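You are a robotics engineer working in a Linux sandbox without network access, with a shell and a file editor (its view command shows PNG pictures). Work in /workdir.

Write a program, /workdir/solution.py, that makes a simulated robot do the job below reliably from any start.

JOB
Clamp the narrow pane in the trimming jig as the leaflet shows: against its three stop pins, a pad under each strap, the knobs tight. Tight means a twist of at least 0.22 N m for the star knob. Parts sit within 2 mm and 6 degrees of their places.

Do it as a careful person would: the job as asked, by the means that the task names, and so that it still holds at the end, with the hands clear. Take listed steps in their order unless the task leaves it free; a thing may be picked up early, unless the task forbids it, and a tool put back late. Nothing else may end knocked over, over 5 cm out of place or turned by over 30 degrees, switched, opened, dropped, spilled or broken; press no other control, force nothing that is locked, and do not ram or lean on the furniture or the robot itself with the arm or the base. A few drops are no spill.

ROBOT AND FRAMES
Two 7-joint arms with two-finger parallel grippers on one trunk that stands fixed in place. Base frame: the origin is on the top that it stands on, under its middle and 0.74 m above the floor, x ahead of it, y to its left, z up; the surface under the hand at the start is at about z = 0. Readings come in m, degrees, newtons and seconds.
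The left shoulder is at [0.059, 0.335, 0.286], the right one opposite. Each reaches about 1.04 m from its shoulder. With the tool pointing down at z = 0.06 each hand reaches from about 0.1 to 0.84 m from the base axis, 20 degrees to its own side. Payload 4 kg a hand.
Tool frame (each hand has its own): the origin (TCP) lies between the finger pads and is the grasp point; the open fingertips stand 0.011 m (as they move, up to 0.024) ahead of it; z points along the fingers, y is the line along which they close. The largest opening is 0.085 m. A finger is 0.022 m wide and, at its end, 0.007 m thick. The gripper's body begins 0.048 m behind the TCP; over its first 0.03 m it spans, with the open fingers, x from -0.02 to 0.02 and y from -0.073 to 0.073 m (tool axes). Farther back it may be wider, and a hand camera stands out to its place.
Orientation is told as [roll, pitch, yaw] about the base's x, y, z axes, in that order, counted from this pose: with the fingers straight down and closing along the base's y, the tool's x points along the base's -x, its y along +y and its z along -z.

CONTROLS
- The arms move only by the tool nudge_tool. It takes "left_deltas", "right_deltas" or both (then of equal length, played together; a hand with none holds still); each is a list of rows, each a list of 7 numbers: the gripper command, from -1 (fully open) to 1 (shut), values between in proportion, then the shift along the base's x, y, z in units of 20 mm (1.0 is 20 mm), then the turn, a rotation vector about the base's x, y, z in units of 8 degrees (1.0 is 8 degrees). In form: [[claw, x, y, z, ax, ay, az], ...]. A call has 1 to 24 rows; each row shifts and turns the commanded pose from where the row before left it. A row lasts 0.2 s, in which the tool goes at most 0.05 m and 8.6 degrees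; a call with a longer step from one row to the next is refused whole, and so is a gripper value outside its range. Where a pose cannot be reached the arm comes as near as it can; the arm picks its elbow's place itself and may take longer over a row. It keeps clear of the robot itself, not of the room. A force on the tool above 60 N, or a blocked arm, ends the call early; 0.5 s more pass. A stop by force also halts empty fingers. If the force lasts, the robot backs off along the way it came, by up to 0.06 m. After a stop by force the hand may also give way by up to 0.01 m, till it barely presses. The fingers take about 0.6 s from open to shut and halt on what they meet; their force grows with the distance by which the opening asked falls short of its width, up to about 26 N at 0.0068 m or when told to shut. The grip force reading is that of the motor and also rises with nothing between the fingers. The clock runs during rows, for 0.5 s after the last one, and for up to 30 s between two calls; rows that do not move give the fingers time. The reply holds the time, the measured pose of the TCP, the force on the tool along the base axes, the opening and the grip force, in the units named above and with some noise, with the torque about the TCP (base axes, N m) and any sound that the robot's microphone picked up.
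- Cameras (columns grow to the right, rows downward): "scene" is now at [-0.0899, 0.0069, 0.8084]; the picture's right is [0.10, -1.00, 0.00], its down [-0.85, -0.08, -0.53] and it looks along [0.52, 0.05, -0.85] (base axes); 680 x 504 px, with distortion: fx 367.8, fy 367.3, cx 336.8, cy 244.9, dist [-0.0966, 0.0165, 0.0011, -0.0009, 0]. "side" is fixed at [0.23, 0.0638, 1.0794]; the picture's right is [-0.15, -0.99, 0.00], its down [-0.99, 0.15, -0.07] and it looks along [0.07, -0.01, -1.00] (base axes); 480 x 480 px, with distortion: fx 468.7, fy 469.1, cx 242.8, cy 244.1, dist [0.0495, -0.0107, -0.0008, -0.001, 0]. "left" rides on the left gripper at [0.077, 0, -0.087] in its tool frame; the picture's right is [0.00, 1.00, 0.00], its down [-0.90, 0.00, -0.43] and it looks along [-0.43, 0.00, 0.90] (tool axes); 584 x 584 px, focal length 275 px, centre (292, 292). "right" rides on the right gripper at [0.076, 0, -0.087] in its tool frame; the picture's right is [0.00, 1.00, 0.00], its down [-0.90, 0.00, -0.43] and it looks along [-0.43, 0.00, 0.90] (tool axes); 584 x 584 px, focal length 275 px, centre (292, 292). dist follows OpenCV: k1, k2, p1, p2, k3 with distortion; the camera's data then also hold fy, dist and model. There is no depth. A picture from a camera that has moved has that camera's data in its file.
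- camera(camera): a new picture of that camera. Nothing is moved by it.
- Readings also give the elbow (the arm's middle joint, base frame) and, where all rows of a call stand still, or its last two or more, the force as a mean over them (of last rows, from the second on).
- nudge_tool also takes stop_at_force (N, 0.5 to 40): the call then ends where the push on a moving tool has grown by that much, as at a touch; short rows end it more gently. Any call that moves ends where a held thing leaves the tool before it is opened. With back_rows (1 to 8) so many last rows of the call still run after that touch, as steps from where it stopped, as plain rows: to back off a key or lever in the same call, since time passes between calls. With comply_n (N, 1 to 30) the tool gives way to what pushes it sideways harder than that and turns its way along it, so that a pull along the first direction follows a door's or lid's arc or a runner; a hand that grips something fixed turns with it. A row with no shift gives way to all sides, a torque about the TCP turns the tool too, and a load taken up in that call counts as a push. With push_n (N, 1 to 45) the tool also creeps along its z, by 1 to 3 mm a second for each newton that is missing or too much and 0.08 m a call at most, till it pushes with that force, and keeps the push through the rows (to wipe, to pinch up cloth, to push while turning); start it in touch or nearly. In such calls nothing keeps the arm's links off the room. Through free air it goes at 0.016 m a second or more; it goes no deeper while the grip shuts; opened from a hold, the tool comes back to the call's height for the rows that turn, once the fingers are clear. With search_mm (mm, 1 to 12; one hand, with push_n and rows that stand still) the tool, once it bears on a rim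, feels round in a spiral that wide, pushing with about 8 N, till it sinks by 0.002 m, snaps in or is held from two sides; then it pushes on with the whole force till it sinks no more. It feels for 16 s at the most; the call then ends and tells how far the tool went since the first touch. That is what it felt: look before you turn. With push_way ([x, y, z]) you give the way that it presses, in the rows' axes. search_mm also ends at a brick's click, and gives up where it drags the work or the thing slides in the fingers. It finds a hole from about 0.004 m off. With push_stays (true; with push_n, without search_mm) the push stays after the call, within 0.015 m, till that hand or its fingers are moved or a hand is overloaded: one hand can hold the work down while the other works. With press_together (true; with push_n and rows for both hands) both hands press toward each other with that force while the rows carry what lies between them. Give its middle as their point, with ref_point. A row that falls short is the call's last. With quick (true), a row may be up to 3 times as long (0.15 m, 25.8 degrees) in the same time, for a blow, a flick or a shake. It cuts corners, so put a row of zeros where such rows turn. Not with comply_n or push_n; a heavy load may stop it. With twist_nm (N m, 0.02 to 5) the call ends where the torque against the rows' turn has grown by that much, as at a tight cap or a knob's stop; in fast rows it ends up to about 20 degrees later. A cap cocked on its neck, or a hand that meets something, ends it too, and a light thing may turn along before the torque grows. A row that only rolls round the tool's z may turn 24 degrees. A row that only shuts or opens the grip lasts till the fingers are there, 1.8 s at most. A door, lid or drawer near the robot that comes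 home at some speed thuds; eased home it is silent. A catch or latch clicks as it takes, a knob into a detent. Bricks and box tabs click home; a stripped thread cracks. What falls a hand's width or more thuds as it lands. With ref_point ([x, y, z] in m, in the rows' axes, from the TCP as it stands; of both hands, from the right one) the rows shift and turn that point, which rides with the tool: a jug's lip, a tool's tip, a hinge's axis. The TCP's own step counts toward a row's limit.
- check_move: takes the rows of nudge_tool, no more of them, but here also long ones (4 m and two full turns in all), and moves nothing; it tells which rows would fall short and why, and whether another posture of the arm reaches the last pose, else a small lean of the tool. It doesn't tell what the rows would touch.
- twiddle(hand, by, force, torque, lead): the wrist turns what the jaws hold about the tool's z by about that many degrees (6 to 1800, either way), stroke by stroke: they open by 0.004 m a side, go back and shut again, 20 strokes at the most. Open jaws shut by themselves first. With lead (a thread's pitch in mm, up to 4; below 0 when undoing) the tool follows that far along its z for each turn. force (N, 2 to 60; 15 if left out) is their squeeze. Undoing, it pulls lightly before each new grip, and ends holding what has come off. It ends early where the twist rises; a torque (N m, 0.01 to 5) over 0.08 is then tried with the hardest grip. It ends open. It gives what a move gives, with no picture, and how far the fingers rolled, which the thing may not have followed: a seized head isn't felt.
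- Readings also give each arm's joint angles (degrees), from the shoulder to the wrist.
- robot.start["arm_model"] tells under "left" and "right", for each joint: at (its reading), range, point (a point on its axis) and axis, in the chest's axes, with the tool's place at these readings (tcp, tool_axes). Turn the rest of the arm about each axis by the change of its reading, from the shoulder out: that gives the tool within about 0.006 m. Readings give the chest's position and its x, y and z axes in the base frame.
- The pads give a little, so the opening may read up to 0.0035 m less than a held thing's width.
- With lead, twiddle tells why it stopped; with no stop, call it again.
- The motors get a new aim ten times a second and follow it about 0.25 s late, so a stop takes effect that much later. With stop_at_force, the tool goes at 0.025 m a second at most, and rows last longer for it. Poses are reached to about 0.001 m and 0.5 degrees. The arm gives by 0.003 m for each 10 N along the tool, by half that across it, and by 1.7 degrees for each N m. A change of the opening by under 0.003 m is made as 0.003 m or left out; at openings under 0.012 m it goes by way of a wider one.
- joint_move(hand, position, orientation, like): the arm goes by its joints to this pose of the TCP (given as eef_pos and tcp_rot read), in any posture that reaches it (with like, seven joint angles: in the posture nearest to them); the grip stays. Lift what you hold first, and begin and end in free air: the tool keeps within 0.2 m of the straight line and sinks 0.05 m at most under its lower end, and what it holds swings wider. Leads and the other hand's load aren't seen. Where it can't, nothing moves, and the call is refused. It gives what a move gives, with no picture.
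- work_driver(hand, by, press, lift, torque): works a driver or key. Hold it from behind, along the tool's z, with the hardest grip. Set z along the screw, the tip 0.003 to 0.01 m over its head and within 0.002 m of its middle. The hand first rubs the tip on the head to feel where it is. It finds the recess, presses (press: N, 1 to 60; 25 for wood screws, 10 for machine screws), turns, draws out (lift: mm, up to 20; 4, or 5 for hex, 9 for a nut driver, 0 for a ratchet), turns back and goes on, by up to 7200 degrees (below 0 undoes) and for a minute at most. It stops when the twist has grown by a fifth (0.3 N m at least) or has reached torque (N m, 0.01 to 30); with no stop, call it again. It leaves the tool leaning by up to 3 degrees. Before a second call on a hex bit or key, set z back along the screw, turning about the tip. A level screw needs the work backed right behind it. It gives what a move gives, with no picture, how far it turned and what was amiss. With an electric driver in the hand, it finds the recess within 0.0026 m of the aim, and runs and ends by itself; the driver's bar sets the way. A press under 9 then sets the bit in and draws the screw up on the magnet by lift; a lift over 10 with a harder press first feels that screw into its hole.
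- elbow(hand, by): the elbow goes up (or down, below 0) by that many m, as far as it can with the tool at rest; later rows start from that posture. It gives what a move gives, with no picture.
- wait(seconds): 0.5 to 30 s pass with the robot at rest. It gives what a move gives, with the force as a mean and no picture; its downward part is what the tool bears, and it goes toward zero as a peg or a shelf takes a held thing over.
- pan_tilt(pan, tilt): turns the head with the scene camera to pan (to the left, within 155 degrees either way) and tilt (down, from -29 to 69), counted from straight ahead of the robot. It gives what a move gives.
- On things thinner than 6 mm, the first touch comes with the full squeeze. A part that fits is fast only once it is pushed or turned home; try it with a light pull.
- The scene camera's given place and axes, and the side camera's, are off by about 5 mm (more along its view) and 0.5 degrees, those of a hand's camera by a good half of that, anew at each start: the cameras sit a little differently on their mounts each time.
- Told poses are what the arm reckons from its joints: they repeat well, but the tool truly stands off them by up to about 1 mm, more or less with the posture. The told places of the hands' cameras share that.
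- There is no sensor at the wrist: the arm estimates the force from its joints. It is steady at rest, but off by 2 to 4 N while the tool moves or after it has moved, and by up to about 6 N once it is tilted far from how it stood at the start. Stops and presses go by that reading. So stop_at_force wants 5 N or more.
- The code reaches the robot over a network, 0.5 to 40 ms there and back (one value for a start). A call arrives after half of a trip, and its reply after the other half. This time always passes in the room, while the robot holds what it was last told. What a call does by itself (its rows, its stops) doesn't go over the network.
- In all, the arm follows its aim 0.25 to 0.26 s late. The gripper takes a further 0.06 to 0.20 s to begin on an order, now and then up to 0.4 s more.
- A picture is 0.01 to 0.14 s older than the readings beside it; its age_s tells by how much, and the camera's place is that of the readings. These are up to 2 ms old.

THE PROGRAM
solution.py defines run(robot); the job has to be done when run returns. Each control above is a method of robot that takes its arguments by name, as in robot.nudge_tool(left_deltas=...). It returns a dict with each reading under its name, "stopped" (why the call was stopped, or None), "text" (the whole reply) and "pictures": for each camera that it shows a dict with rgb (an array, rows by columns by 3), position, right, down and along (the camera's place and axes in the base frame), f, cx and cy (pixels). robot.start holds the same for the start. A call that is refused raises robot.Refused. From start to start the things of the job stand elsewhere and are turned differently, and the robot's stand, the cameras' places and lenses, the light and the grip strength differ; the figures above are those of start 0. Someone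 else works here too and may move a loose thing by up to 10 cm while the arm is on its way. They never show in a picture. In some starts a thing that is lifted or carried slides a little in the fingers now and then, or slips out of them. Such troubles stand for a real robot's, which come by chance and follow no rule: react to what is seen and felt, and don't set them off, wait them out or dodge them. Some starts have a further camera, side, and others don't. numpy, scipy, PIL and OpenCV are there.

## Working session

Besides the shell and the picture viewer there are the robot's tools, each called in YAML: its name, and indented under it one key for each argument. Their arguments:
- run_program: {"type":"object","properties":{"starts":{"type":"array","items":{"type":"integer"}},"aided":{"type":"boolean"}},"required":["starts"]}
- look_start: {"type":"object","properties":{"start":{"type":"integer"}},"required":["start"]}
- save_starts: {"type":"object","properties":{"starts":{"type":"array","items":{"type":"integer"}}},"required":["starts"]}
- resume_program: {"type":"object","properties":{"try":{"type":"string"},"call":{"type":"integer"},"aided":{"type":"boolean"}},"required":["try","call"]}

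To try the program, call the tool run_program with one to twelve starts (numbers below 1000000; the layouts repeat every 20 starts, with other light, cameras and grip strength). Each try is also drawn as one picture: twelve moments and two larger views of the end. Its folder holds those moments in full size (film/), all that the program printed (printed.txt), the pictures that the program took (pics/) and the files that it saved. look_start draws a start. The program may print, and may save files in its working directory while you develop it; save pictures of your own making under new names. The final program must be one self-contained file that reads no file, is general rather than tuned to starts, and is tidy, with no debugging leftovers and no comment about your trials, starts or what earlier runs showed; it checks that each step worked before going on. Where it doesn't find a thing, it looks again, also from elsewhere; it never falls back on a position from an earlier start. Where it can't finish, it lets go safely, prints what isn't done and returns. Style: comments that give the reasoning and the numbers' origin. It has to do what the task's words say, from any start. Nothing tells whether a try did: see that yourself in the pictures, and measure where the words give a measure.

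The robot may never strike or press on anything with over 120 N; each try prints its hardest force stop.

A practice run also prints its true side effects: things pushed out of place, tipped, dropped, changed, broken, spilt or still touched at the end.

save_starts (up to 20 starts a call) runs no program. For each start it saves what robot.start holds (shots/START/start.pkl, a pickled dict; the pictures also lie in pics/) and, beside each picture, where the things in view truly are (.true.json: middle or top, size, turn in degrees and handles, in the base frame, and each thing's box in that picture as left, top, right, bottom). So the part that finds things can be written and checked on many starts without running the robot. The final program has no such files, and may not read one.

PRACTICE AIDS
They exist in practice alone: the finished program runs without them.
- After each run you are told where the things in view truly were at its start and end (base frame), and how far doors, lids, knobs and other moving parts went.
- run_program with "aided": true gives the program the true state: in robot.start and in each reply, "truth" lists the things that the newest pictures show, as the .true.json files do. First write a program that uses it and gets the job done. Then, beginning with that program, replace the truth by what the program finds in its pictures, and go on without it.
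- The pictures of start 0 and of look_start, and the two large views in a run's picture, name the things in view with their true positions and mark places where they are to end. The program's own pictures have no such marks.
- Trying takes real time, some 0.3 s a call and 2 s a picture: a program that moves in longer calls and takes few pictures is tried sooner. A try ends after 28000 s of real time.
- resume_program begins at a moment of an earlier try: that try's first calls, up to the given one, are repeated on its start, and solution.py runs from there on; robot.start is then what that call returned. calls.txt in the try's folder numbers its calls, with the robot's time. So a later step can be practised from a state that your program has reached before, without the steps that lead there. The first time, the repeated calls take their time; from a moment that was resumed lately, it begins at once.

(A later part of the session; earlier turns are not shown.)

```bash
cd /workdir; cat dev/p5_hand.py dev/p6_world.py
```

```text
# ----------------------------------------------------------------------------
# One hand: moving it and gripping.
# ----------------------------------------------------------------------------
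DOWN = pose(turn=(0, 180, 0))  # the tool at rest: fingers down, closing along the base's y
TOUCH = 6.0                    # N; the force reading is off by 2 to 4 N while the tool moves


class Trouble(Exception):
    """A step didn't work out; the job looks at how things stand and tries again."""


class Hand:
    def __init__(self, side, robot, readings):
        self.side, self.robot, self.readings = side, robot, readings
        self.arm = Arm(robot.start["arm_model"][side], 1000 * np.array(readings["chest position"]))
        self.aim = self.tool           # rows count from the commanded pose, not the reached one
        self.asked = self.opening
        # Out to its own side, above everything on the bench and clear of the other arm's work.
        self.berth = self.arm.shoulder + (230, 330 * self.arm.outward, 50)
        self.parked = None             # the arm's solids when it is there
        self.mount = None              # its camera's pose in the tool's frame, once measured
        self.load = self.grasp = None  # the thing held, and its pose in the tool's frame
        self.width = 0.0               # the opening at which it was gripped

    def reading(self, name):
        return np.array(self.readings[f"{self.side}_{name}"], float)

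    @property
    def tool(self):
        T = pose(1000 * self.reading("eef_pos"))
        T[:3, :3] = Rotation.from_euler("xyz", self.reading("tcp_rot"), degrees=True).as_matrix() @ DOWN[:3, :3]
        return T

    @property
    def joints(self):
        return self.reading("joint angles")

    @property
    def roll(self):
        """The last joint's angle, counted about the tool's z."""
        return self.joints[6] * self.arm.signs[6]

    @property
    def opening(self):
        return 1000 * float(self.reading("opening"))

    @property
    def is_parked(self):
        return norm(self.tool[:3, 3] - self.berth) < 30

    def solids(self):
        tool = self.tool
        return [solid.moved(tool) for solid in hand_solids(self.opening)] + self.arm.links(self.joints)

    def load_solids(self):
        return self.load.kind.shape.placed(self.tool @ self.grasp) if self.load else []

    def call(self, control, **arguments):
        """Use a control, keep its readings, and notice at once if the load has gone."""
        reply = getattr(self.robot, control)(**arguments)
        self.readings.update(reply)
        if reply["stopped"]: print("      stopped:", reply["stopped"][:150])  # dev
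        if self.load and self.opening < self.width - 5:
            self.aim, name, self.load = self.tool, self.load.kind.name, None
            raise Trouble(f"the {name} slipped out of the {self.side} hand")
        return reply

    def move(self, target, step=20.0, still=0, **options):
        """Go straight to a pose in rows of step mm, then rest for some rows.  Returns whether
        a force stopped the move."""
        shift, turn = target[:3, 3] - self.aim[:3, 3], turn_of(target @ inv(self.aim))
        count = int(np.ceil(max(norm(shift) / step, norm(turn) / 8, 1)))
        claw = float(np.clip(1 - 2 * self.asked / OPEN, -1, 1))
        rows = [[claw, *map(float, shift / count / 20), *map(float, turn / count / 8)]] * count + [[claw] + [0.0] * 6] * still
        for first in range(0, len(rows), 24):
            stopped = self.call("nudge_tool", **{f"{self.side}_deltas": rows[first:first + 24]}, **options)["stopped"]
            if stopped:
                self.aim = self.tool
                return True
        self.aim = self.tool if "push_n" in options else target
        # The arm gives 0.3 mm a newton at most, so a larger miss means that it fell short.
        if norm((self.tool - self.aim)[:3, 3]) > 4 + 0.3 * norm(self.reading("wrist_force")):
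            self.aim = self.tool
            raise Trouble(f"the {self.side} arm fell short of {target[:3, 3].round()}")
        return False

    def shift(self, by, **options):
        return self.move(pose(by) @ self.aim, **options)

    def glide(self, target, step=12.0, **options):
        """A move that should meet nothing.  It ends at rest, so that a picture is sharp and in step."""
        if self.move(target, step, still=1, **options):
            raise Trouble(f"the {self.side} hand met something")

    def settle(self, target, point, within=0.35):
        """Bring a point (tool's frame) to where it would be at the target pose.  The joints
        move in steps of up to 1 mm, so the aim is corrected by part of what is still missing."""
        for attempt in range(5):
            miss, twist = apply(target, point) - apply(self.tool, point), turn_of(target @ inv(self.tool))
            if norm(miss[:2]) < within and abs(miss[2]) < 1 and norm(twist) < 0.6:
                return
            about = pose(apply(self.aim, point))
            correction = pose(miss * (0.6 if attempt else 1)) @ about @ pose(turn=twist * (norm(twist) > 0.4)) @ inv(about)
            self.glide(correction @ self.aim, stop_at_force=10)

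    def rise(self, height):
        """Straight up, till the fingers and their load are at least so high."""
        tool = self.tool
        solids = [solid.moved(tool) for solid in hand_solids(self.opening)] + self.load_solids()
        self.glide(raised(self.aim, max(height - min(solid.low[2] for solid in solids), 0)))

    def grip(self, opening):
        self.asked = opening
        self.move(self.aim)

    def hop(self, target, joints):
        """Go by the joints to a pose, in the posture nearest to the given one."""
        angles = Rotation.from_matrix(target[:3, :3] @ DOWN[:3, :3].T).as_euler("xyz", degrees=True)
        stopped = self.call("joint_move", hand=self.side, position=[float(v) / 1000 for v in target[:3, 3]],
                            orientation=[float(v) for v in angles], like=[float(v) for v in joints])["stopped"]
        print("      hop", self.side, target[:3, 3].round(), round(lean_of(target)), joints.round(), "off", np.abs(self.joints - joints).max().round(), self.readings["t"])  # dev
        if stopped or norm((self.tool - target)[:3, 3]) > 6:
            self.aim = self.tool
            raise Trouble(f"the {self.side} arm was stopped on its way")
        self.aim = target


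# ----------------------------------------------------------------------------
# The bench as it was last seen.
# ----------------------------------------------------------------------------
class Seat:
    """A part's place in the jig.  entry is the height over it at which the part first meets
    the jig, drop the height at which it is let go, and under are the seats that it covers."""

    def __init__(self, name, kind, place, turns, entry, drop, under=()):
        self.name, self.kind, self.pose, self.turns = name, kind, flat(*place), turns
        self.entry, self.drop, self.under = entry, drop, under
        self.thing = None    # the part that is in or near it
        self.good = False    # whether that part was last seen to sit right
        self.tight = kind is not KNOB
        self.misplaced = False  # whether it was seen from several sides not to
        self.puts = 0        # how often a part was put there

    def off(self, T):
        """How far a part at T (jig's frame) is out of place, as a share of the job's 2 mm and 6 degrees."""
        if self.kind is PANE:
            return max(PANE.shape.placed(T)[0].gap(np.c_[HOLES, [5.0] * 3]).max() - 9, 0) / 2
        local, period = inv(self.pose) @ T, self.kind.rests[0].period
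        turn = abs(wrap(heading(local[:, 0]), period)) if period >= 180 else 0
        return max(norm(local[:2, 3]) / 2, turn / 6)

    def leeway(self, covered):
        """The share of that which is let pass.  Pins, straps and knobs are held in place by their
        holes.  The pane and the pads may yet creep by 0.5 mm, and are measured within 0.4 mm, so
        they get half of it for as long as it is easy to put them in again."""
        return 0.5 if self.kind in (PANE, PAD) and not (self.good or covered) and self.puts < 3 else 0.95


def leaflet_steps():
    """The seats in the order of the leaflet."""
    sides = ("left", "right")
    pins = [Seat(f"{name} stop pin", PIN, (*hole, -SHANK), range(0, 360, 30), SHANK, 2.0)
            for name, hole in zip(("end", "left", "right"), HOLES)]
    pane = Seat("pane", PANE, (0, 0, 0), (0, 180), 20, 0.6)
    pads = [Seat(f"{side} pad", PAD, (0, y, GLASS), (0, 180), 0, 1.0, [pane]) for side, (_, y) in zip(sides, STUDS)]
    straps = [Seat(f"{side} strap", STRAP, (*stud, HEEL), (0,), STUD_TOP - HEEL, 1.2, [pane, pad])
              for side, stud, pad in zip(sides, STUDS, pads)]
    knobs = [Seat(f"{side} star knob", KNOB, (*stud, THREAD), range(0, 360, 30), STUD_TOP - THREAD, 0, [strap, *strap.under])
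             for side, stud, strap in zip(sides, STUDS, straps)]
    return [*pins, pane, *pads, *straps, *knobs]


class Bench:
    def __init__(self, robot):
        self.robot = robot
        self.readings = dict(robot.start)
        self.hands = [Hand(side, robot, self.readings) for side in ("left", "right")]
        self.jig = self.leaflet = None
        self.seats = leaflet_steps()
        self.clutter, self.things = [], []  # things are the loose parts

    def other(self, hand):
        return self.hands[hand is self.hands[0]]

    def surroundings(self):
        return (LEAFLET.placed(self.leaflet) if self.leaflet is not None else []) + self.clutter

    def seated(self):
        return [seat.thing for seat in self.seats if seat.thing]

    def standing(self, but=None):
        """The solids of all that stands on the bench."""
        return ((JIG.placed(self.jig) if self.jig is not None else []) + self.surroundings()
                + [solid for thing in self.things + self.seated() if thing is not but for solid in thing.solids])

    def on_jig(self, point, margin=0.0):
        return JIG.solids[0].gap(apply(inv(self.jig), point) * (1, 1, 0) - 10 * EZ) < margin

    def loose(self, kind):
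        """The loose parts of a kind: first any that lies on the jig, then the surest."""
        return sorted((thing for thing in self.things if thing.kind is kind),
                      key=lambda thing: -thing.quality - thing.score - self.on_jig(thing.middle))

    def remove(self, thing):
        self.things = [other for other in self.things if other is not thing]
        for seat in self.seats:
            if seat.thing is thing:
                seat.thing, seat.good, seat.tight = None, False, seat.kind is not KNOB

    def covers(self, seat):
        """The seats whose parts lie over a seat, the topmost first."""
        return [other for other in self.seats[::-1] if other.thing and seat in other.under]

    def next_seat(self):
        """The first seat that needs work.  What is under a tight knob stays as it is."""
        clamped = [under for seat in self.seats if seat.kind is KNOB and seat.tight for under in (seat, *seat.under)]
        return next((seat for seat in self.seats if not (seat.good and seat.tight) and seat not in clamped), None)

    def floors(self, kind, rest, point):
        """The heights on which a part may stand at a point."""
        if self.on_jig(point):
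            return [PLATE] + [PLATE + GLASS for seat in self.seats if seat.kind is PANE and seat.thing]
        for block in self.loose(BLOCK):
            local = apply(inv(block.T), point) * (1, 1, 0)
            if rest is PIN.rests[0] and min(norm(local - y * EY) for y in BLOCK_HOLES) < 14:
                return [20 - SHANK]
            if not kind.grey and BLOCK.shape.solids[0].gap(local + 10 * EZ) < 0:
                return [0.0, 20.0]
        return [0.0]

    def look(self, hand=None):
        """A picture from a hand's camera, or from the head's."""
        name = hand.side if hand else "scene"
        blockers = list(TRUNK)
        for each in self.hands:
            if each is hand:
                blockers += [solid.moved(hand.tool) for solid in finger_solids(round(hand.opening)) + [PALM]]
                blockers.append(hand.arm.column)
            else:
                blockers += each.solids()
        view = View(self.robot.camera(camera=name)["pictures"][name], blockers)
        if hand and hand.mount is not None:
            view.frame = hand.tool @ hand.mount
        return view

    def overview(self, pan):
        """A picture from the head, whose error of place is taken out by the jig, once that is known."""
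        self.readings.update(self.robot.pan_tilt(pan=pan, tilt=62))
        view = self.look()
        if self.jig is not None:
            hiding = [solid for thing in self.seated() for solid in thing.solids]
            T, _ = best_move(view, JIG, self.jig, plane_moves(self.jig, (15, 2), (15, 2), (1, 1)), hiding)
            T, quality = fit([view], JIG, T, (5, 5, 0, 0, 0, 1), others=hiding)
            if quality > 0.4:
                view.frame = self.jig @ inv(T) @ view.frame
        return view

    def notice(self, view):
        """Bring the loose things that a picture takes in up to date."""
        bases = JIG.placed(self.jig)
        known = self.surroundings() + [solid for hand in self.hands for solid in hand.load_solids()]
        for kind in KINDS:
            seated = [solid for thing in self.seated() if kind.grey or thing.kind is kind for solid in thing.solids]
            taken = view.covered(view.blockers + known + seated + (bases if kind.grey else []))
            taken = cv2.dilate(taken.astype(np.uint8), np.ones((3 + 2 * kind.grey,) * 2, np.uint8)) > 0
            others = known + bases + [solid for thing in self.seated() for solid in thing.solids]
            found = [thing for thing in find_parts(view, kind, taken, view.covered(bases) & ~taken, others, self.floors)
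                     if thing.quality > 0.5 and thing.quality + thing.score > 1.3]
            for old in self.loose(kind):
                leeway = 0.03 * (old.distance + norm(old.middle - view.eye))
                twin = min(found, key=lambda thing: norm(thing.middle - old.middle), default=None)
                apart = norm(twin.middle - old.middle) if twin else np.inf
                if apart < leeway / 2 and old.distance < 0.6 * twin.distance:
                    found.remove(twin)  # the earlier, nearer sight of it is the better one
                elif apart < 10 + leeway or self.plainly_shows(view, old, others):
                    self.remove(old)
            self.things += found
            (bases if kind is BLOCK else known).extend(solid for thing in self.loose(kind) for solid in thing.solids)
        print("      things:", "; ".join("%s%s %s %.2f/%.2f" % (t.kind.name, "" if t.rest is t.kind.rests[0] else " " + t.rest.name.upper(), t.middle.round(), t.score, t.quality) for t in self.things))  # dev

    @staticmethod
    def plainly_shows(view, thing, others):
        """Whether a picture would have shown a thing well, if it were still there."""
        outline = apply(thing.ground, np.vstack(patch(thing.rest.half, thing.rest.height, 4)))
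        sight = thing.middle - view.eye
        return norm(sight[:2]) < view.eye[2] and norm(sight) < 1.5 * thing.distance + 150 and view.sees(outline, others).mean() > 0.8

    def refit_jig(self, view):
        """The jig as a hand sees it from where it is, which takes out the arm's own error."""
        hiding = [solid for thing in self.things + self.seated() for solid in thing.solids]
        hiding += [solid for hand in self.hands for solid in hand.load_solids()]
        T, quality = fit([view], JIG, self.jig, (1, 1, 0.3, 0, 0, 0.2), others=hiding)
        print("      jig", (T[:3, 3] - self.jig[:3, 3]).round(2), round(heading(T[:, 0]), 2), round(quality, 2))  # dev
        return T if quality > 0.25 else self.jig

    def judge(self, view):
        """Measure the seated parts that a picture shows well enough.  Returns, for each of
        their seats, whether the part was found there at all."""
        to_jig, found = self.jig @ inv(self.refit_jig(view)), {}
        view.frame = to_jig @ view.frame
        for seat in self.seats:
            if seat.thing:
                shape, T, others = seat.kind.shape, seat.thing.T, self.standing(seat.thing)
                bare, trace = Trace(view, shape, T), Trace(view, shape, T, others)
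                if bare.weight.sum() < 0.7 * bare.possible or trace.weight.sum() < 0.3 * bare.possible:
                    continue
                turn = 6 * (seat.kind is not PIN)
                spread = (2, 2, 2 * (seat.kind is KNOB), 0, 0, turn)
                T, quality = fit([view], shape, T, spread, others=others, reaches=(2, 1.2, 1))
                if quality < 0.7:
                    wider, _ = best_move(view, shape, T, plane_moves(T, (7, 0.7), (7, 0.7), (2 * turn, 1.5)), others, 1.0)
                    T, quality = max((T, quality + 0.05), fit([view], shape, wider, spread, others=others, reaches=(2, 1.2, 1)),
                                     key=lambda option: option[1])
                if quality < 0.5 and self.covers(seat):
                    continue  # in the shadow of what lies on it, which is judged in its turn
                found[seat] = quality > 0.5
                if found[seat]:
                    seat.thing.T = T
                seat.good = found[seat] and seat.off(inv(self.jig) @ T) < seat.leeway(self.covers(seat))
                print("      judge %s %s %.1f q%.2f off %.2f" % (seat.name, (inv(self.jig @ seat.pose) @ T)[:3, 3].round(1), heading((inv(self.jig) @ T)[:, 0]), quality, seat.off(inv(self.jig) @ T)), "" if seat.good else "NOT GOOD")  # dev
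        return found


# ----------------------------------------------------------------------------
# Postures, and ways across the bench.
# ----------------------------------------------------------------------------
SWINGS = np.array([15.0, 5, 25, 35, 50, -5, -15, -25, -40])
CARRY = 55.0  # fingers and loads travel this high: 15 mm over a pin that stands in its block


class Ways:
    def __init__(self, bench):
        self.bench = bench

    def room(self, hand, joints, tools, other_arm):
        """The least gap of an arm, in a row of postures, to the robot's other parts and the leaflet."""
        elbows, wrists, _ = hand.arm.chain(joints)
        shares = np.linspace(0, 1, 8)[:, None, None]
        links = np.vstack([(elbows + shares * (wrists - elbows)).reshape(-1, 3),
                           (elbows + 0.6 * shares * (hand.arm.shoulder - elbows)).reshape(-1, 3)])
        skin = np.vstack([solid.points for solid in hand_solids(min(hand.opening, 60))] + [solid.wire[::3] for solid in WRIST])
        skin = (skin @ tools[:, :3, :3].transpose(0, 2, 1) + tools[:, None, :3, 3]).reshape(-1, 3)
        low, high = np.minimum(skin.min(0), links.min(0)) - 100, np.maximum(skin.max(0), links.max(0)) + 100
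        body = [solid for solid in TRUNK + other_arm if (solid.low < high).all() and (solid.high > low).all()]
        if self.bench.leaflet is not None:
            body += LEAFLET.placed(self.bench.leaflet)
        gaps = [min(solid.gap(links).min() - LINK, solid.gap(skin).min()) for solid in body]
        return min(gaps + [hand.arm.column.gap(skin).min(), links[:, 2].min() - LINK - CARRY])

    def posture(self, hand, *targets):
        """The easiest posture at the first of some tool poses that also serves for the others,
        with the other arm parked, and its cost; (None, inf) where there is none."""
        options, other = [], self.bench.other(hand)
        for flipped in (False, True):
            sets = np.array([hand.arm.solve(T, SWINGS, flipped) for T in targets])
            cost = np.max([hand.arm.strain(joints) for joints in sets], 0) + np.abs(SWINGS - 15) / 40
            cost[np.abs(sets - sets[0]).max((0, 2)) > 60] = np.inf
            options += zip(cost, sets.transpose(1, 0, 2))
        for cost, joints in sorted(options, key=lambda option: option[0])[:4]:
            if cost < np.inf:
                room = self.room(hand, joints, np.array(targets), other.parked or other.solids())
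                # The leaflet's place and the arm's model are each good to 8 mm.
                if room > 15:
                    return joints[0], cost + max(40 - room, 0) / 10
        return None, np.inf

    @staticmethod
    def hops(hand, target, joints, vias):
        """Poses and postures along straight legs, close enough that moving by the joints
        keeps near the line.  The last joint turns evenly, so it never has to pass its end."""
        start = hand.tool
        line = [start[:3, 3], *vias, target[:3, 3]]
        tilting = angle_between(start[:3, 2], target[:3, 2]) / (len(line) - 1)
        places = [a + (b - a) * k / count for a, b in zip(line, line[1:])
                  for count in [int(max(norm(b - a) / 170, tilting / 35)) + 1] for k in range(1, count + 1)]
        hops = [(start, hand.joints)]
        for k, place in enumerate(places[:-1]):
            wish = hops[-1][1] + (joints - hops[-1][1]) / (len(places) - k)
            axis = unit(start[:3, 2] + (k + 1) / len(places) * (target[:3, 2] - start[:3, 2]))
            T = pose(place, angle_between(-EZ, axis) * unit(np.cross(-EZ, axis))) @ DOWN
            sets = np.vstack([hand.arm.solve(T, SWINGS, flipped) for flipped in (False, True)])
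            sets[:, 6] = wish[6]
            cost = hand.arm.strain(sets) + np.abs(sets - wish).sum(1) / 40
            if cost.min() == np.inf:
                return None
            T[:3, :3] = hand.arm.chain(sets[cost.argmin()])[2][0, :3, :3]
            hops.append((T, sets[cost.argmin()]))
        return hops + [(target, joints)]

    def is_free(self, hand, hops):
        """Whether the hand, its load and the arm pass everything on these hops."""
        path, tools = [], []
        for (Ta, a), (Tb, b) in zip(hops, hops[1:]):
            shares = np.linspace(0, 1, int(norm(Tb[:3, 3] - Ta[:3, 3]) / 12 + np.abs(b - a).max() / 8) + 2)[:, None]
            joints = a + shares * (b - a)
            T = hand.arm.chain(joints)[2]
            T[:, :3, 3] += (1 - shares) * (Ta[:3, 3] - T[0, :3, 3]) + shares * (Tb[:3, 3] - T[-1, :3, 3])
            path.append(joints)
            tools.append(T)
        path, tools = np.vstack(path), np.vstack(tools)
        skin = [solid.wire[::2] for solid in hand_solids(hand.opening)]
        if hand.load:
            skin += [solid.wire for solid in hand.load.kind.shape.placed(hand.grasp)]
        skin = np.vstack(skin) @ tools[:, :3, :3].transpose(0, 2, 1) + tools[:, None, :3, 3]
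        # The ends are where they are; the way between may not come nearer than they do.
        if skin[..., 2].min() < min(CARRY - 5, skin[[0, -1], :, 2].min() - 2):
            return False
        low = skin[skin[..., 2] < 105]
        for solid in self.bench.standing():
            near = low[((low > solid.low - 12) & (low < solid.high + 12)).all(1)]
            if len(near) and solid.gap(near).min() < min(12, solid.gap(skin[[0, -1]]).min() - 1):
                return False
        other_arm = self.bench.other(hand).solids()
        return self.room(hand, path, tools, other_arm) > min(30, self.room(hand, path[[0, -1]], tools[[0, -1]], other_arm) - 5)

    def travel(self, hand, target, joints):
        """Take a hand through free air to a pose, by the shortest and lowest way that is free."""
        a, b = hand.tool[:3, 3], target[:3, 3]
        level = max(a[2], b[2])
        ways = [[]] + [[(a + b) / 2 * (1, 1, 0) + z * EZ] for z in (level + 15, level + 45)]
        ways += [[np.r_[a[:2], z], np.r_[b[:2], z]] for z in (level + 15, level + 45)]
        ways += [[np.array([x, y, z])] for x in (220.0, 320, 420) for y in np.arange(-700.0, 701, 100) for z in (level + 10, level + 90)]
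        ways += [[np.r_[a[:2], z], *via, np.r_[b[:2], z]] for z in (230, 350)
                 for via in [[]] + [[np.array([380, y, z])] for y in (-400, 0, 400)]]
        for vias in sorted(ways, key=lambda vias: np.linalg.norm(np.diff([a, *vias, b], axis=0), axis=1).sum() + 40 * len(vias)):
            hops = self.hops(hand, target, joints, vias)
            if hops and self.is_free(hand, hops):
                try:
                    for hop in hops[1:]:
                        hand.hop(*hop)
                    return
                except self.bench.robot.Refused:
                    print("      REFUSED", hop[0][:3, 3].round(), hop[1].round())  # dev
                    continue  # the robot knows its body better; another way may suit it
        raise Trouble(f"the {hand.side} arm found no free way to {b.round()}")

    def go(self, hand, target, joints):
        """Travel with the other arm out of the way."""
        self.park(self.bench.other(hand))
        self.travel(hand, target, joints)

    def effort(self, hand, joints):
        """A cost for getting into a posture, more if the arms have to change over."""
        return np.abs(joints - hand.joints).sum() / 400 + (not self.bench.other(hand).is_parked)

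    def overhead(self, hands, place, yaws=range(0, 360, 30), roll=None):
        """The easiest downward pose at a place, as (hand, pose, posture); roll sets the last joint."""
        options = []
        for hand, yaw in itertools.product(hands, yaws):
            T = flat(*place, yaw) @ DOWN
            joints, cost = self.posture(hand, T)
            if joints is not None:
                if roll is not None:
                    sign = hand.arm.signs[6]
                    T, joints = T @ flat(0, 0, 0, roll - sign * joints[6]), np.r_[joints[:6], sign * roll]
                options.append((cost + self.effort(hand, joints), hand, T, joints))
        if not options:
            raise Trouble(f"no hand reaches over {np.round(place)}")
        return min(options, key=lambda option: option[0])[1:]

    def park(self, hand):
        if not hand.is_parked:
            self.travel(*self.overhead([hand], hand.berth))
        hand.parked = hand.solids()
```

```bash
cd /workdir; cat dev/p7_plan.py dev/p9_dev.py
```

```text
# ----------------------------------------------------------------------------
# Choosing a hand and a grip.
# ----------------------------------------------------------------------------
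HOVER = 80.0     # a part is first looked at from this far over the grip
OVER_JIG = 86.0  # a load passes over the jig this high: 12 mm over a tightened knob
# About the line along which the jaws close; above 0 the camera is on the upper side.  A lean
# reaches near the shoulder, far out or under the leaflet, and lets a fallen part be turned up.
LEANS = (0, 15, -15, 30, -30, 45, 60)

# A hand at a tool pose: its posture a little higher up, and by how much its jaws may be
# wider than the part.  With drag, it doesn't grip the part but pulls it that way.
Stance = collections.namedtuple("Stance", "cost hand tool width spare joints drag", defaults=[None])


def grips_on(thing):
    """The tool poses that grip a thing as it lies, with their widths and costs."""
    for grip in thing.kind.grips:
        axis, point = thing.T[:3, :3] @ grip.axis, apply(thing.T, grip.point)
        if abs(axis[2]) < 0.2:
            for turn, lean in itertools.product((-90, 90), LEANS):
                T = flat(0, 0, 0, heading(axis) + turn) @ DOWN @ pose(turn=(0, lean, 0))
                # A leaning finger holds with its lower corner, 11 mm from its middle.
                corner, hold = apply(T, [(-x * np.clip(lean / full, -1, 1), 0, tip_reach(grip.width))
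                                         for x, full in ((11, 1), (8, 30))])
                T[:3, 3] = *(point - hold)[:2], max(point[2] - grip.bite, thing.ground[2, 3] + 2) - corner[2]
                yield T, grip.width, grip.cost


def lean_cost(tool):
    """Upright is surest; with the camera on the low side it sees less and comes near the bench."""
    lean, camera_low = lean_of(tool), tool[2, 0] < 0
    return lean / 10 * (1 + camera_low / 2) if lean < (52 if camera_low else 65) and abs(tool[2, 1]) < 0.25 else np.inf


def cheapest(options):
    return min(filter(None, options), key=lambda option: option[0], default=None)


class Planner:
    """Plans how a thing gets to a seat (with none, out of the way), for the bench as it stands now."""

    def __init__(self, ways, thing, seat):
        self.ways, self.bench, self.thing, self.seat = ways, ways.bench, thing, seat
        self.others = self.bench.standing(thing)
        self.known = {}

    def stance(self, hand, tool, width, rise):
        """How a hand can come down by rise to a pose, or None."""
        key = hand.side, width, (tool.round(2) + 0.0).tobytes()
            self.known[key] = self._stance(hand, tool, width, rise) if lean_cost(tool) < np.inf else None

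    def _stance(self, hand, tool, width, rise):
        joints, cost = self.ways.posture(hand, raised(tool, rise), tool)
        if cost > 8:
            return None
        # The sizes of the hand's body are less sure than those of the fingers.
        body = [solid.moved(tool) for solid in [PALM] + WRIST]
        near = [solid for solid in self.others if (solid.low[:2] < tool[:2, 3] + 260).all() and (solid.high[:2] > tool[:2, 3] - 260).all()]
        room = min(clearance(body, near, 14), *(solid.low[2] for solid in body)) - 8
        margin, spare = max((min(room, spare / 2, clearance([solid.moved(tool) for solid in finger_solids(round(width + spare))], near, 6)), spare)
                            for spare in (12, 8, 5))
        if margin < 1.4:  # fingers are set down within 1 mm
            return None
        return Stance(cost + lean_cost(tool) + (6 - margin) / 2, hand, tool, width, spare, joints)

    def seating(self, hand, grasp, width):
        """The stances in which a hand with this grasp puts the part into its seat."""
        goals = [self.bench.jig @ self.seat.pose @ flat(0, 0, self.seat.drop, turn) for turn in self.seat.turns] if self.seat else []
        return filter(None, (self.stance(hand, goal @ inv(grasp), width, OVER_JIG - goal[2, 3]) for goal in goals))

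    def spots(self):
        """Free places on the bench from which a hand can take the part to its seat, first those
        that both hands reach with ease."""
        kind, hands = self.thing.kind, self.bench.hands
        places = corners(np.arange(200.0, 580, 20), self.bench.jig[1, 3] + np.arange(-440.0, 441, 20), (5,))
        # Room for the part, and beside it for fingers that come at it from any side.
        solids = self.others + TRUNK + [hand.arm.column for hand in hands]
        free = np.min([solid.gap(places) for solid in solids], 0) - norm(kind.rests[0].half)
        reach = np.array([np.linalg.norm((places - hand.arm.shoulder)[:, :2], axis=1) for hand in hands])
        cost = np.maximum(np.abs(reach - 470) - 120, 0).sum(0) + 4 * np.maximum(60 - free, 0)
        cost += np.linalg.norm(places - self.thing.middle, axis=1) / 10
        cost[free < 20] = np.inf
        spots = []
        while cost.min() < np.inf and len(spots) < 5:
            spot = places[cost.argmin(), :2]
            cost[np.linalg.norm(places[:, :2] - spot, axis=1) < 80] = np.inf
            there = Thing(kind, kind.rests[0], flat(*spot) @ kind.rests[0].T, 1.0, 0.0)
            if not self.seat or self.best_grip(there, self.seating, 0):
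                spots.append(spot)
        return spots

    def setting_down(self, hand, grasp, width, attitudes):
        """The stances in which a hand with this grasp puts the part on the best free place that serves."""
        poses = []
        for attitude in attitudes:
            T = pose(turn=attitude)
            points = np.vstack([solid.points for solid in self.thing.kind.shape.placed(T)])
            poses.append(flat(*-points.mean(0)[:2], -points[:, 2].min()) @ T @ inv(grasp))
        poses = [T for T in poses if lean_cost(T) < np.inf]
        for spot in self.spots if poses else ():
            tools = (flat(*spot, 0, yaw) @ T for T in poses for yaw in range(0, 360, 45))
            stances = list(filter(None, (self.stance(hand, tool, width, CARRY + 4) for tool in tools)))
            if stances:
                return stances
        return []

    def onward(self):
        """Where the part may go, in the order of preference: into its seat; else upright onto the
        bench, to be gripped afresh there; else halfway to upright."""
        return [self.seating] + [functools.partial(self.setting_down, attitudes=attitudes)
                                 for attitudes in ([(0, 0, 0)], self.thing.kind.halfway)]

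    def best_grip(self, thing, onward, most=90):
        """The best stance, of those that lean no more than most, for a thing that is to go on in one way."""
        best, least = None, np.inf
        for tool, width, extra in sorted(grips_on(thing), key=lambda grip: grip[2] + lean_cost(grip[0])):
            for hand in self.bench.hands if extra + lean_cost(tool) < least and lean_of(tool) < most + 1 else ():
                stance = self.stance(hand, tool, width, HOVER)
                if stance:
                    cost = stance.cost + extra + self.ways.effort(hand, stance.joints) - is_over(hand, tool)
                    then = cost < least and cheapest(onward(hand, inv(tool) @ thing.T, width))
                    if then and cost + then.cost < least:
                        best, least = stance, cost + then.cost
        return best

    def pick(self):
        """The best stance for gripping the thing so that it can go on, or None."""
        return next(filter(None, (self.best_grip(self.thing, onward) for onward in self.onward())), None)

    def drag(self):
        """For a thing that lies too close to others for the fingers: the best stance for pressing
        the shut fingertips on it and pulling it 30 mm into the open, or None."""
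        solids, floor = self.thing.solids, self.thing.ground[2, 3]
        walls = [solid for solid in self.others + TRUNK if solid.high[2] > floor + 2]
        top = np.r_[self.thing.middle[:2], max(solid.high[2] for solid in solids) + tip_reach(0)]
        gap, options = clearance(solids, walls, 25), []
        for way in ring(30, 0, count=16):
            gaps = [clearance([solid.moved(pose(share * way)) for solid in solids], walls, 25) for share in (0.2, 0.6, 1)]
            if min(gaps) > min(gap, 2) and gaps[-1] > gap + 3:
                for hand, yaw in itertools.product(self.bench.hands, range(0, 360, 30)):
                    tool = flat(*top, yaw) @ DOWN
                    start = self.stance(hand, tool, 0, HOVER)
                    if start and self.stance(hand, pose(way) @ tool, 0, HOVER):
                        cost = start.cost + self.ways.effort(hand, start.joints) - is_over(hand, tool) - gaps[-1] / 2
                        options.append(start._replace(cost=cost, drag=way))
        return cheapest(options)

    def put(self, hand):
        """The best stance for putting a hand's load down, and whether that is in the seat."""
        for onward in self.onward():
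            stance = cheapest(stance._replace(cost=stance.cost + self.ways.effort(hand, stance.joints))
                              for stance in onward(hand, hand.grasp, hand.width))
            if stance:
                return stance, onward == self.seating
        raise Trouble(f"the {hand.side} hand has nowhere to put the {self.thing.kind.name}")


def is_over(hand, tool):
    """Whether a hand hovers so near a grip that it can go on by small steps."""
    return norm((raised(tool, HOVER) - hand.tool)[:3, 3]) < 25 and norm(turn_of(tool @ inv(hand.tool))) < 14


# ---- development only ----
import pickle, time
_run = run
_print = print
_out = []
def print(*a):
    line = ' '.join(map(str, a)); _out.append(line)
    if line.startswith(('Trouble', 'Not done', 'The pane', 'real')): _print(line[:90])
class Recorder:
    def __init__(s, robot):
        s.r, s.start, s.Refused, s.log, s.last, s.n = robot, robot.start, robot.Refused, [], dict(robot.start), 0
    def __getattr__(s, name):
        def call(**kw):
            s.n += 1
            r = getattr(s.r, name)(**kw)
            s.last.update(r)
            if name == 'camera':
                s.log.append(dict(n=s.n, cam=kw['camera'], read={k: v for k, v in s.last.items() if k not in ('pictures', 'text', 'arm_model')}))
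                print('      [pic %d call %d]' % (len(s.log) - 1, s.n))
            return r
        return call
def run(robot):
    np.set_printoptions(suppress=True, linewidth=200)
    rec = Recorder(robot); t0 = time.time(); c0 = time.process_time()
    try: _run(rec)
    finally:
        pickle.dump(dict(log=rec.log, arm_model=robot.start.get('arm_model')), open('log.pkl', 'wb'))
        open('dev.txt', 'w').write('\n'.join(_out) + '\n')
        print('real %.0f cpu %.0f' % (time.time() - t0, time.process_time() - c0))
```

```bash
cd /workdir; cat dev/p8_job.py
```

```text
# ----------------------------------------------------------------------------
# The job.
# ----------------------------------------------------------------------------
TIGHT = 0.22  # N m, as the job asks
TWIST = 0.4   # N m: room for the wrist's error of about 0.1; the fingers slip on a knob near there


class Job:
    def __init__(self, robot):
        self.robot, self.bench = robot, Bench(robot)
        self.ways = Ways(self.bench)
        self.upset = False  # whether a step broke off, so that a hand may be anywhere

    # ---- Finding things ----
    def get_ready(self):
        bench = self.bench
        for hand in bench.hands:
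            hand.rise(hand.berth[2] - 15)
        for hand in sorted(bench.hands, key=lambda hand: norm(hand.tool[:3, 3] - hand.berth)):
            self.ways.park(hand)
        for pan in (0, -20, 20):
            if bench.jig is None:
                view = bench.overview(pan)
                bench.jig = find_jig(view)
        if bench.jig is None:
            raise Trouble("the jig isn't to be seen")
        bench.leaflet = find_leaflet(view)
        bench.clutter = find_clutter(view, bench.standing())
        for hand in bench.hands[::-1]:
            if hand.mount is None:
                seen = bench.jig
                self.calibrate(hand)
                view.frame = flat(*(bench.jig - seen)[:2, 3]) @ view.frame
        bench.leaflet = find_leaflet(view)
        bench.notice(view)

    def calibrate(self, hand):
        """A hand's camera sits some 3 mm and 0.3 degrees off its told place.  Seen with the wrist
        at four turns, the jig stays put only under the camera's true place."""
        bench, traces, tools = self.bench, [], []
        rolls = np.array([135, 45, -45, -135]) * np.sign(hand.roll or 1)
        self.ways.go(*self.ways.overhead([hand], apply(bench.jig, (0, 0, 135)), roll=rolls[0]))
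        for roll in rolls:
            hand.glide(hand.aim @ flat(0, 0, 0, roll - hand.roll))
            view = bench.look(hand)
            T, _ = best_move(view, JIG, bench.jig, plane_moves(bench.jig, (20, 1.5), (20, 1.5), (2, 0.7)))
            T, quality = fit([view], JIG, T, (5, 5, 5, 1, 1, 1), reaches=(5, 3, 2, 1.2, 1))
            print("      cal view", T[:3, 3].round(1), round(quality, 2), hand.joints)  # dev
            if quality > 0.5:
                traces.append(Trace(view, JIG, T).match(1))
                tools.append(hand.tool)
                bench.jig = flat(*T[:2, 3], PLATE, heading(T[:, 0]))
        if len(traces) < 3:
            raise Trouble(f"the {hand.side} camera didn't see the jig well enough")

        def poses(x):
            return inv(tools[0]) @ traces[0].view.frame @ pose(x[:3], x[3:6]), bench.jig @ flat(x[6], x[7], 0, x[8])

        def misfit(x):
            mount, jig = poses(x)
            return np.concatenate([trace.misfit(inv(tool @ mount) @ jig) for tool, trace in zip(tools, traces)])

        x, weight = np.zeros(9), np.concatenate([trace.weight * trace.trust for trace in traces])
        for scale in (20, 3, 0.5, 0.5):
            x = robust_step(misfit, weight, x, (4, 4, 4, 0.5, 0.5, 0.5, 9, 9, 3), scale)
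        print("   cal", hand.side, np.r_[poses(x)[0][:3, 3], turn_of(poses(x)[0])].round(3), np.median(np.abs(misfit(x))).round(2), np.r_[poses(x)[1][:3, 3], heading(poses(x)[1][:, 0])].round(3))  # dev
        if np.median(np.abs(misfit(x))) > 0.6:
            raise Trouble(f"the {hand.side} camera's views of the jig don't agree")
        hand.mount, bench.jig = poses(x)

    def look_round(self, hand):
        """Open the hand, which frees its camera's view, and take in what lies under it."""
        if hand.asked < OPEN:
            hand.grip(OPEN)
        else:
            hand.glide(hand.aim)
        view = self.bench.look(hand)
        self.bench.notice(view)
        return view

    def search(self, kind):
        """Look for a missing part: over the jig, from the head, then from the hands all over the bench."""
        bench = self.bench
        x, y = bench.jig[:2, 3]
        places = [(x, y + dy, 250) for dy in (250, -250, 500, -500)] + [(180, y + dy, 250) for dy in (150, -150)]
        for where in [(x, y, 200), 0, 30, -30, *places]:
            if np.ndim(where):
                try:
                    hand, T, joints = self.ways.overhead(bench.hands, where)
                except Trouble:
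                    continue
                self.ways.go(hand, T, joints)
                self.look_round(hand)
            else:
                for hand in bench.hands:
                    self.ways.park(hand)
                bench.notice(bench.overview(where))
            if bench.loose(kind):
                return
        raise Trouble(f"no loose {kind.name} is to be seen")

    def inspect(self, seats):
        """Measure parts in the jig from several sides, till each has been seen to sit right.
        One that never does counts as loose again, or as lost if it wasn't found at all."""
        bench, doubtful, found = self.bench, set(seats), {}
        middle = np.mean([seat.pose[:2, 3] for seat in seats], 0)
        for yaws in ((0, 30, -30), (180, 150, 210), (90, 60, 120), (270, 240, 300)):
            hand, T, joints = self.ways.overhead(bench.hands, apply(bench.jig, (*middle, 125)), yaws)
            self.ways.go(hand, T, joints)
            hand.grip(OPEN)
            view = bench.look(hand)
            for seat, there in bench.judge(view).items():
                found[seat] = there or found.get(seat, False)
                if seat.good:
                    doubtful.discard(seat)
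            if not doubtful:
                return
        for seat in doubtful & set(found):
            seat.misplaced = True
            if not found[seat]:
                bench.remove(seat.thing)
        bench.notice(view)

    # ---- Handling ----
    def fetch(self, things, seat):
        """Take one of some things to a seat (with none, out of the way), or a step nearer to that."""
        thing, stance, view = self.approach(things, seat)
        if stance.drag is None:
            self.pick(thing, stance, view)
            self.put(stance.hand, seat)
        else:
            self.drag(stance)

    def approach(self, things, seat):
        """Bring a hand over one of some things, and plan anew from what it sees there, till the plan stands."""
        bench, hand, view = self.bench, None, None
        for _ in range(6):
            thing, stance = self.choose(things, seat)
            if stance.hand is hand and is_over(hand, stance.tool):
                return thing, stance, view
            hand = stance.hand
            print("   pick", thing.kind.name, thing.rest.name, thing.middle.round(), hand.side, "lean %.0f cost %.1f spare %d" % (lean_of(stance.tool), stance.cost, stance.spare), stance.drag)  # dev
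            self.ways.go(hand, raised(stance.tool, HOVER), stance.joints)
            view = self.look_round(hand)
            if thing not in bench.seated():
                things = sorted(bench.loose(thing.kind), key=lambda other: norm(other.middle - thing.middle))
        raise Trouble(f"the {thing.kind.name} doesn't stay where it was seen")

    def drag(self, stance):
        """The rubber of the fingertips holds better on a part than the part does on the bench."""
        hand = stance.hand
        hand.grip(0)
        hand.glide(raised(stance.tool, 6), stop_at_force=10)
        hand.move(raised(stance.tool, -2), step=4, stop_at_force=TOUCH)
        hand.shift(stance.drag, step=3, push_n=7, stop_at_force=20)
        hand.rise(110)
        self.look_round(hand)

    def pick(self, thing, stance, high):
        """Take up a thing that the hand has just seen in the view high."""
        bench, hand, kind, grasp = self.bench, stance.hand, thing.kind, inv(stance.tool) @ thing.T
        hand.grip(stance.width + stance.spare)
        hand.glide(raised(stance.tool, 25), stop_at_force=10)
        # A second picture from just above it gives its height too, and shows that it is still there.
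        T, quality = fit([high, bench.look(hand)], kind.shape, thing.T, (5, 5, 0.5, 0, 0, 5 * bool(thing.rest.period)),
                         others=bench.standing(thing))
        print("      two views", (T - thing.T)[:3, 3].round(2), round(quality, 2), T[:3, 3].round(1), round(heading(T[:, 0]), 1))  # dev
        if quality < 0.5:
            raise Trouble(f"the {kind.name} is no longer where it was")
        thing.T = T
        hand.glide(T @ inv(grasp), stop_at_force=TOUCH + 2)
        hand.settle(T @ inv(grasp), (0, 0, tip_reach(stance.width)), 0.6)
        hand.grip(0)
        hand.glide(hand.aim)
        print("      gripped", hand.opening, hand.reading("wrist_force"))  # dev
        if abs(hand.opening - stance.width) > 4:
            raise Trouble(f"the {hand.side} hand missed the {kind.name}")
        bench.remove(thing)
        hand.load, hand.grasp, hand.width = thing, inv(hand.tool) @ thing.T, hand.opening
        hand.rise(OVER_JIG if bench.on_jig(thing.middle, 30) else CARRY + 4)
        self.check_load(hand)

    def choose(self, things, seat):
        """The first of some things that a hand can get at, and how."""
        if not things:
            raise Trouble("the part is no longer where it was")
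        for plan, thing in itertools.product((Planner.pick, Planner.drag), things):
            stance = plan(Planner(self.ways, thing, seat))
            if stance:
                return thing, stance
        raise Trouble(f"no hand can get at the {things[0].kind.name}")

    def check_load(self, hand):
        """See how the load sits in the fingers.  Returns the picture, and whether it has slid.
        One picture hardly tells a shift along its line of sight, so the load is taken to have
        stayed, or else to have sunk straight down, unless another pose fits plainly better."""
        shape = hand.load.kind.shape

        def measure(view, grasp, across=0, down=0, turn=0):
            tips = flat(*apply(hand.tool, (0, 0, tip_reach(hand.width) - 5)), heading(hand.tool[:, 1]) - 90)
            moves = plane_moves(tips @ pose(turn=(90, 0, 0)), (across, 0.8), (down, 0.8), (turn, 2))
            T, _ = best_move(view, shape, hand.tool @ grasp, moves, blur=1.0)
            T, quality = fit([view], shape, T, (across / 4, 0.5, 1.5, 0, turn / 4, 0.5), tips, reaches=(2, 1.2, 1))
            print("      load", across, down, turn, (inv(tips) @ T @ inv(hand.tool @ hand.grasp) @ tips)[:3, 3].round(2), turn_of(inv(tips) @ T @ inv(hand.tool @ hand.grasp) @ tips).round(1), round(quality, 2))  # dev
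            return quality, inv(hand.tool) @ T

        view = self.bench.look(hand)
        options = [measure(view, hand.grasp, *leeway) for leeway in ((0, 0, 0), (0, 15, 0), (10, 15, 24))]
        qualities, grasps = np.array([quality for quality, _ in options]), [grasp for _, grasp in options]
        doubts = np.array([0, 0.08, 0.16])
        if (qualities - doubts).argmax():
            # What lies behind the load may feign its edges, but not from two places.
            hand.glide(raised(hand.aim, 15))
            view = self.bench.look(hand)
            qualities = (qualities + [measure(view, grasp)[0] for grasp in grasps]) / 2
        best = (qualities - doubts).argmax()
        if best: print("      SLID", best)  # dev
        if qualities[best] < 0.4:
            raise Trouble(f"the {hand.load.kind.name} isn't seen well in the hand")
        hand.grasp = grasps[best]
        return view, best > 0

    def put(self, hand, seat):
        """Put the load into a seat if there is one and the grip suits it, else onto the bench."""
        bench, thing = self.bench, hand.load
        for _ in range(3):
            stance, seated = Planner(self.ways, thing, seat).put(hand)
            print("   put", thing.kind.name, "in " + seat.name if seated else "on the bench", stance.tool[:3, 3].round(), "lean %.0f cost %.1f spare %d" % (lean_of(stance.tool), stance.cost, stance.spare))  # dev
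            goal = stance.tool @ hand.grasp
            self.ways.go(hand, raised(stance.tool, OVER_JIG - goal[2, 3] if seated else CARRY + 4), stance.joints)
            hand.glide(hand.aim)
            if not seated or not self.check_load(hand)[1]:
                break
        if seated:
            goal = raised(goal, -seat.drop)
            self.insert(hand, seat, inv(bench.jig) @ goal)
        else:
            # It may have slid down in the fingers; the touch ends the way in any case.
            hand.glide(raised(stance.tool, 15), stop_at_force=10)
            hand.move(raised(stance.tool, -1), step=4, stop_at_force=TOUCH)
        hand.load = None
        hand.grip(hand.width + min(stance.spare, 8))
        hand.rise(110)
        if seated:
            hand.grip(OPEN)
            seat.thing, seat.misplaced = Thing(thing.kind, thing.kind.rests[0], goal, 1.0, 0.0), False
            seat.puts += 1
            bench.judge(bench.look(hand))
        else:
            self.look_round(hand)

    def insert(self, hand, seat, goal):
        """Lower the load to a pose (jig's frame), all but the last bit, which it drops."""
        bench = self.bench
        # The pane comes down clear of the pins and is then slid against them.
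        aside = np.array([2.5, -2.5, 0]) * (seat.kind is PANE)
        goal = pose(aside) @ goal
        hand.glide(raised(bench.jig @ goal @ inv(hand.grasp), seat.entry + 8), stop_at_force=10)
        jig = bench.refit_jig(self.check_load(hand)[0])
        target = jig @ goal @ inv(hand.grasp)
        hand.glide(raised(target, seat.entry + 2.5), stop_at_force=TOUCH + 2)
        hand.settle(raised(target, seat.entry + 2.5), hand.grasp[:3, 3])

        def lower():
            stopped = hand.shift((0, 0, target[2, 3] + seat.drop - hand.tool[2, 3]), step=4, stop_at_force=TOUCH + 1)
            print("      lowered", (apply(hand.tool, hand.grasp[:3, 3]) - apply(target, hand.grasp[:3, 3])).round(2), hand.reading("wrist_force"), stopped)  # dev
            return hand.tool[2, 3] - target[2, 3]

        height = lower()
        if seat.kind in (PIN, STRAP, KNOB) and height > seat.entry - 2.5:
            # It stands on the rim of its hole, or on the end of its stud.
            hand.move(hand.aim, still=2, push_n=10, search_mm=3, push_way=[0, 0, -1])
            print("      searched", (apply(hand.tool, hand.grasp[:3, 3]) - apply(target, hand.grasp[:3, 3])).round(2), hand.reading("wrist_force"))  # dev
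            height = hand.tool[2, 3] - target[2, 3]
            if height > seat.drop + 2:
                height = lower()
        # Half way in is enough for a pin or a knob: it slides on when the fingers let it go.
        if height > (seat.entry * 0.55 if seat.kind in (PIN, KNOB) else 4):
            raise Trouble(f"the {seat.name} stands {height:.0f} mm too high")
        if seat.kind is PAD:
            # Nothing guides a pad, so it is set right once more where it is let go.
            hand.settle(raised(target, max(height, seat.drop)), hand.grasp[:3, 3], 0.3)
            print("      settled", (apply(hand.tool, hand.grasp[:3, 3]) - apply(target, hand.grasp[:3, 3])).round(2), hand.reading("wrist_force"))  # dev
        if seat.kind is PANE:
            # 0.7 mm more than the way aside: the pins stand 0.3 mm off, and the arm gives.
            hand.shift(jig[:3, :3] @ aside * -1.28 + 0.6 * EZ * (height > seat.drop + 0.7), step=1, stop_at_force=10)
            hand.shift((0, 0, -1.2))
            print("      against", (apply(hand.tool, hand.grasp[:3, 3]) - apply(target, hand.grasp[:3, 3])).round(2), hand.reading("wrist_force"))  # dev

    def gauge(self, hand, seat):
        """How high a knob stands on its stud, and the jig as this hand sees it."""
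        bench = self.bench
        view = bench.look(hand)
        jig = bench.refit_jig(view)
        T = jig @ seat.pose
        moves = np.array([T @ flat(0, 0, z - THREAD, turn) @ inv(T)
                          for z in np.arange(STRAP_TOP - 2, STUD_TOP, 0.5) for turn in range(0, 60, 4)])
        T, quality = fit([view], KNOB.shape, best_move(view, KNOB.shape, T, moves, blur=1.0)[0], (0.05, 0.05, 3, 0, 0, 10), reaches=(2, 1.2, 1))
        print("      gauge", (inv(jig @ seat.pose) @ T)[:2, 3].round(2), round(T[2, 3] - jig[2, 3], 2), round(quality, 2))  # dev
        if quality < 0.45:
            seat.good = False
            raise Trouble(f"the {seat.name} isn't seen on its stud")
        seat.thing.T = bench.jig @ inv(jig) @ T
        return T[2, 3] - jig[2, 3], jig

    def tighten(self, seat):
        """Run a knob down its stud till the twist holds it, and see that it then bears on the strap."""
        bench, grip, twists = self.bench, KNOB.grips[0], []
        above = grip.point[2] - grip.bite + tip_reach(grip.width)
        # The wrist's strokes run 144 degrees from here, about the middle of its range.
        hand, hover, joints = self.ways.overhead(bench.hands, apply(bench.jig @ seat.pose, (0, 0, above + 30)), roll=-72)
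        for _ in range(12):
            # The hand follows less far than the knob sinks, so it is set anew every few turns.
            self.ways.go(hand, hover, joints)
            hand.grip(grip.width + 16)
            height, jig = self.gauge(hand, seat)
            # The first stop may come 10 degrees early, so a second one is waited for.  A weak
            # grip slips sooner, and is given more strokes.
            if sum(twist >= 0.3 for twist in twists) >= 2 or sum(twist >= TIGHT for twist in twists) >= 4:
                break
            T = pose(apply(jig, (*seat.pose[:2, 3], height + above)) - hover[:3, 3]) @ hover
            hand.glide(T, stop_at_force=10)
            hand.settle(T, (0, 0, 0), 0.5)
            reply = hand.call("twiddle", hand=hand.side, by=864 if height > STRAP_TOP + 0.8 else 288, lead=PITCH, torque=TWIST)
            print("      twiddle", {k: v for k, v in reply.items() if not k.startswith(("left", "right", "chest", "head", "text", "pictures", "truth"))}, hand.joints, (hand.tool - T)[:3, 3].round(1))  # dev
            slipped = re.search(r"([\d.]+) N m", reply["stopped"] or "")
            twists.append(float(slipped[1]) if slipped else TWIST * ("torque asked" in (reply["stopped"] or "")))
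            hand.aim, hand.asked = hand.tool, hand.opening
            hand.shift((0, 0, hover[2, 3] - hand.aim[2, 3]))
        else:
            raise Trouble(f"the {seat.name} doesn't come tight")
        if height > STRAP_TOP + 2:
            raise Trouble(f"the {seat.name} jams {height - STRAP_TOP:.0f} mm over its strap")
        seat.tight = True
        hand.rise(130)

    # ---- The steps ----
    def advance(self, seat):
        """Do the next thing that a seat needs."""
        bench = self.bench
        if seat.good:
            self.tighten(seat)
        elif seat.thing and not seat.misplaced:
            self.inspect([seat])
        elif bench.covers(seat):
            self.fetch([bench.covers(seat)[0].thing], None)
        elif seat.thing:
            self.fetch([seat.thing], seat)
        else:
            if not bench.loose(seat.kind):
                self.search(seat.kind)
            self.fetch(bench.loose(seat.kind), seat)

    def recover(self):
        """After a step broke off: get clear, put down what is still held, and look at what happened."""
        for hand in self.bench.hands:
            if hand.load or not hand.is_parked:
                hand.call("wait", seconds=0.5)
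                hand.aim = hand.tool
                if not hand.load and hand.asked < hand.opening - 1:
                    hand.grip(hand.opening + 8)
                hand.rise(OVER_JIG if hand.load else 130)
                if hand.load:
                    self.put(hand, None)
                elif hand.mount is not None:
                    self.bench.judge(self.look_round(hand))

    def work(self):
        bench, ready, troubles = self.bench, False, 0
        # Twelve steps do the job when all goes well.
        for _ in range(80):
            seat = bench.next_seat()
            print("== %s t=%.0f" % (seat and seat.name, bench.readings["t"]))  # dev
            try:
                if self.upset:
                    self.recover()
                    self.upset = False
                elif not ready:
                    self.get_ready()
                    ready = True
                elif seat:
                    self.advance(seat)
                else:
                    self.inspect(bench.seats)
                    if not bench.next_seat():
                        return
            except (Trouble, self.robot.Refused) as trouble:
                print(f"Trouble: {trouble}.")
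                self.upset, troubles = True, troubles + 1
                if troubles > 20:
                    return

    def finish(self):
        """Leave the hands empty and clear, and tell how the job stands."""
        for hand in self.bench.hands:
            try:
                if hand.load:
                    hand.aim = hand.tool
                    hand.move(raised(hand.aim, -hand.aim[2, 3]), stop_at_force=TOUCH)
                    hand.load = None
                    hand.grip(hand.opening + 8)
                hand.rise(130)
                self.ways.park(hand)
            except (Trouble, self.robot.Refused) as trouble:
                print(f"Trouble: {trouble}.")
        left = [seat.name + (" (not tight)" if seat.good else "") for seat in self.bench.seats if not (seat.good and seat.tight)]
        print("Not done: " + ", ".join(left) + "." if left else "The pane is clamped.")


def run(robot):
    job = Job(robot)
    job.work()
    job.finish()
```

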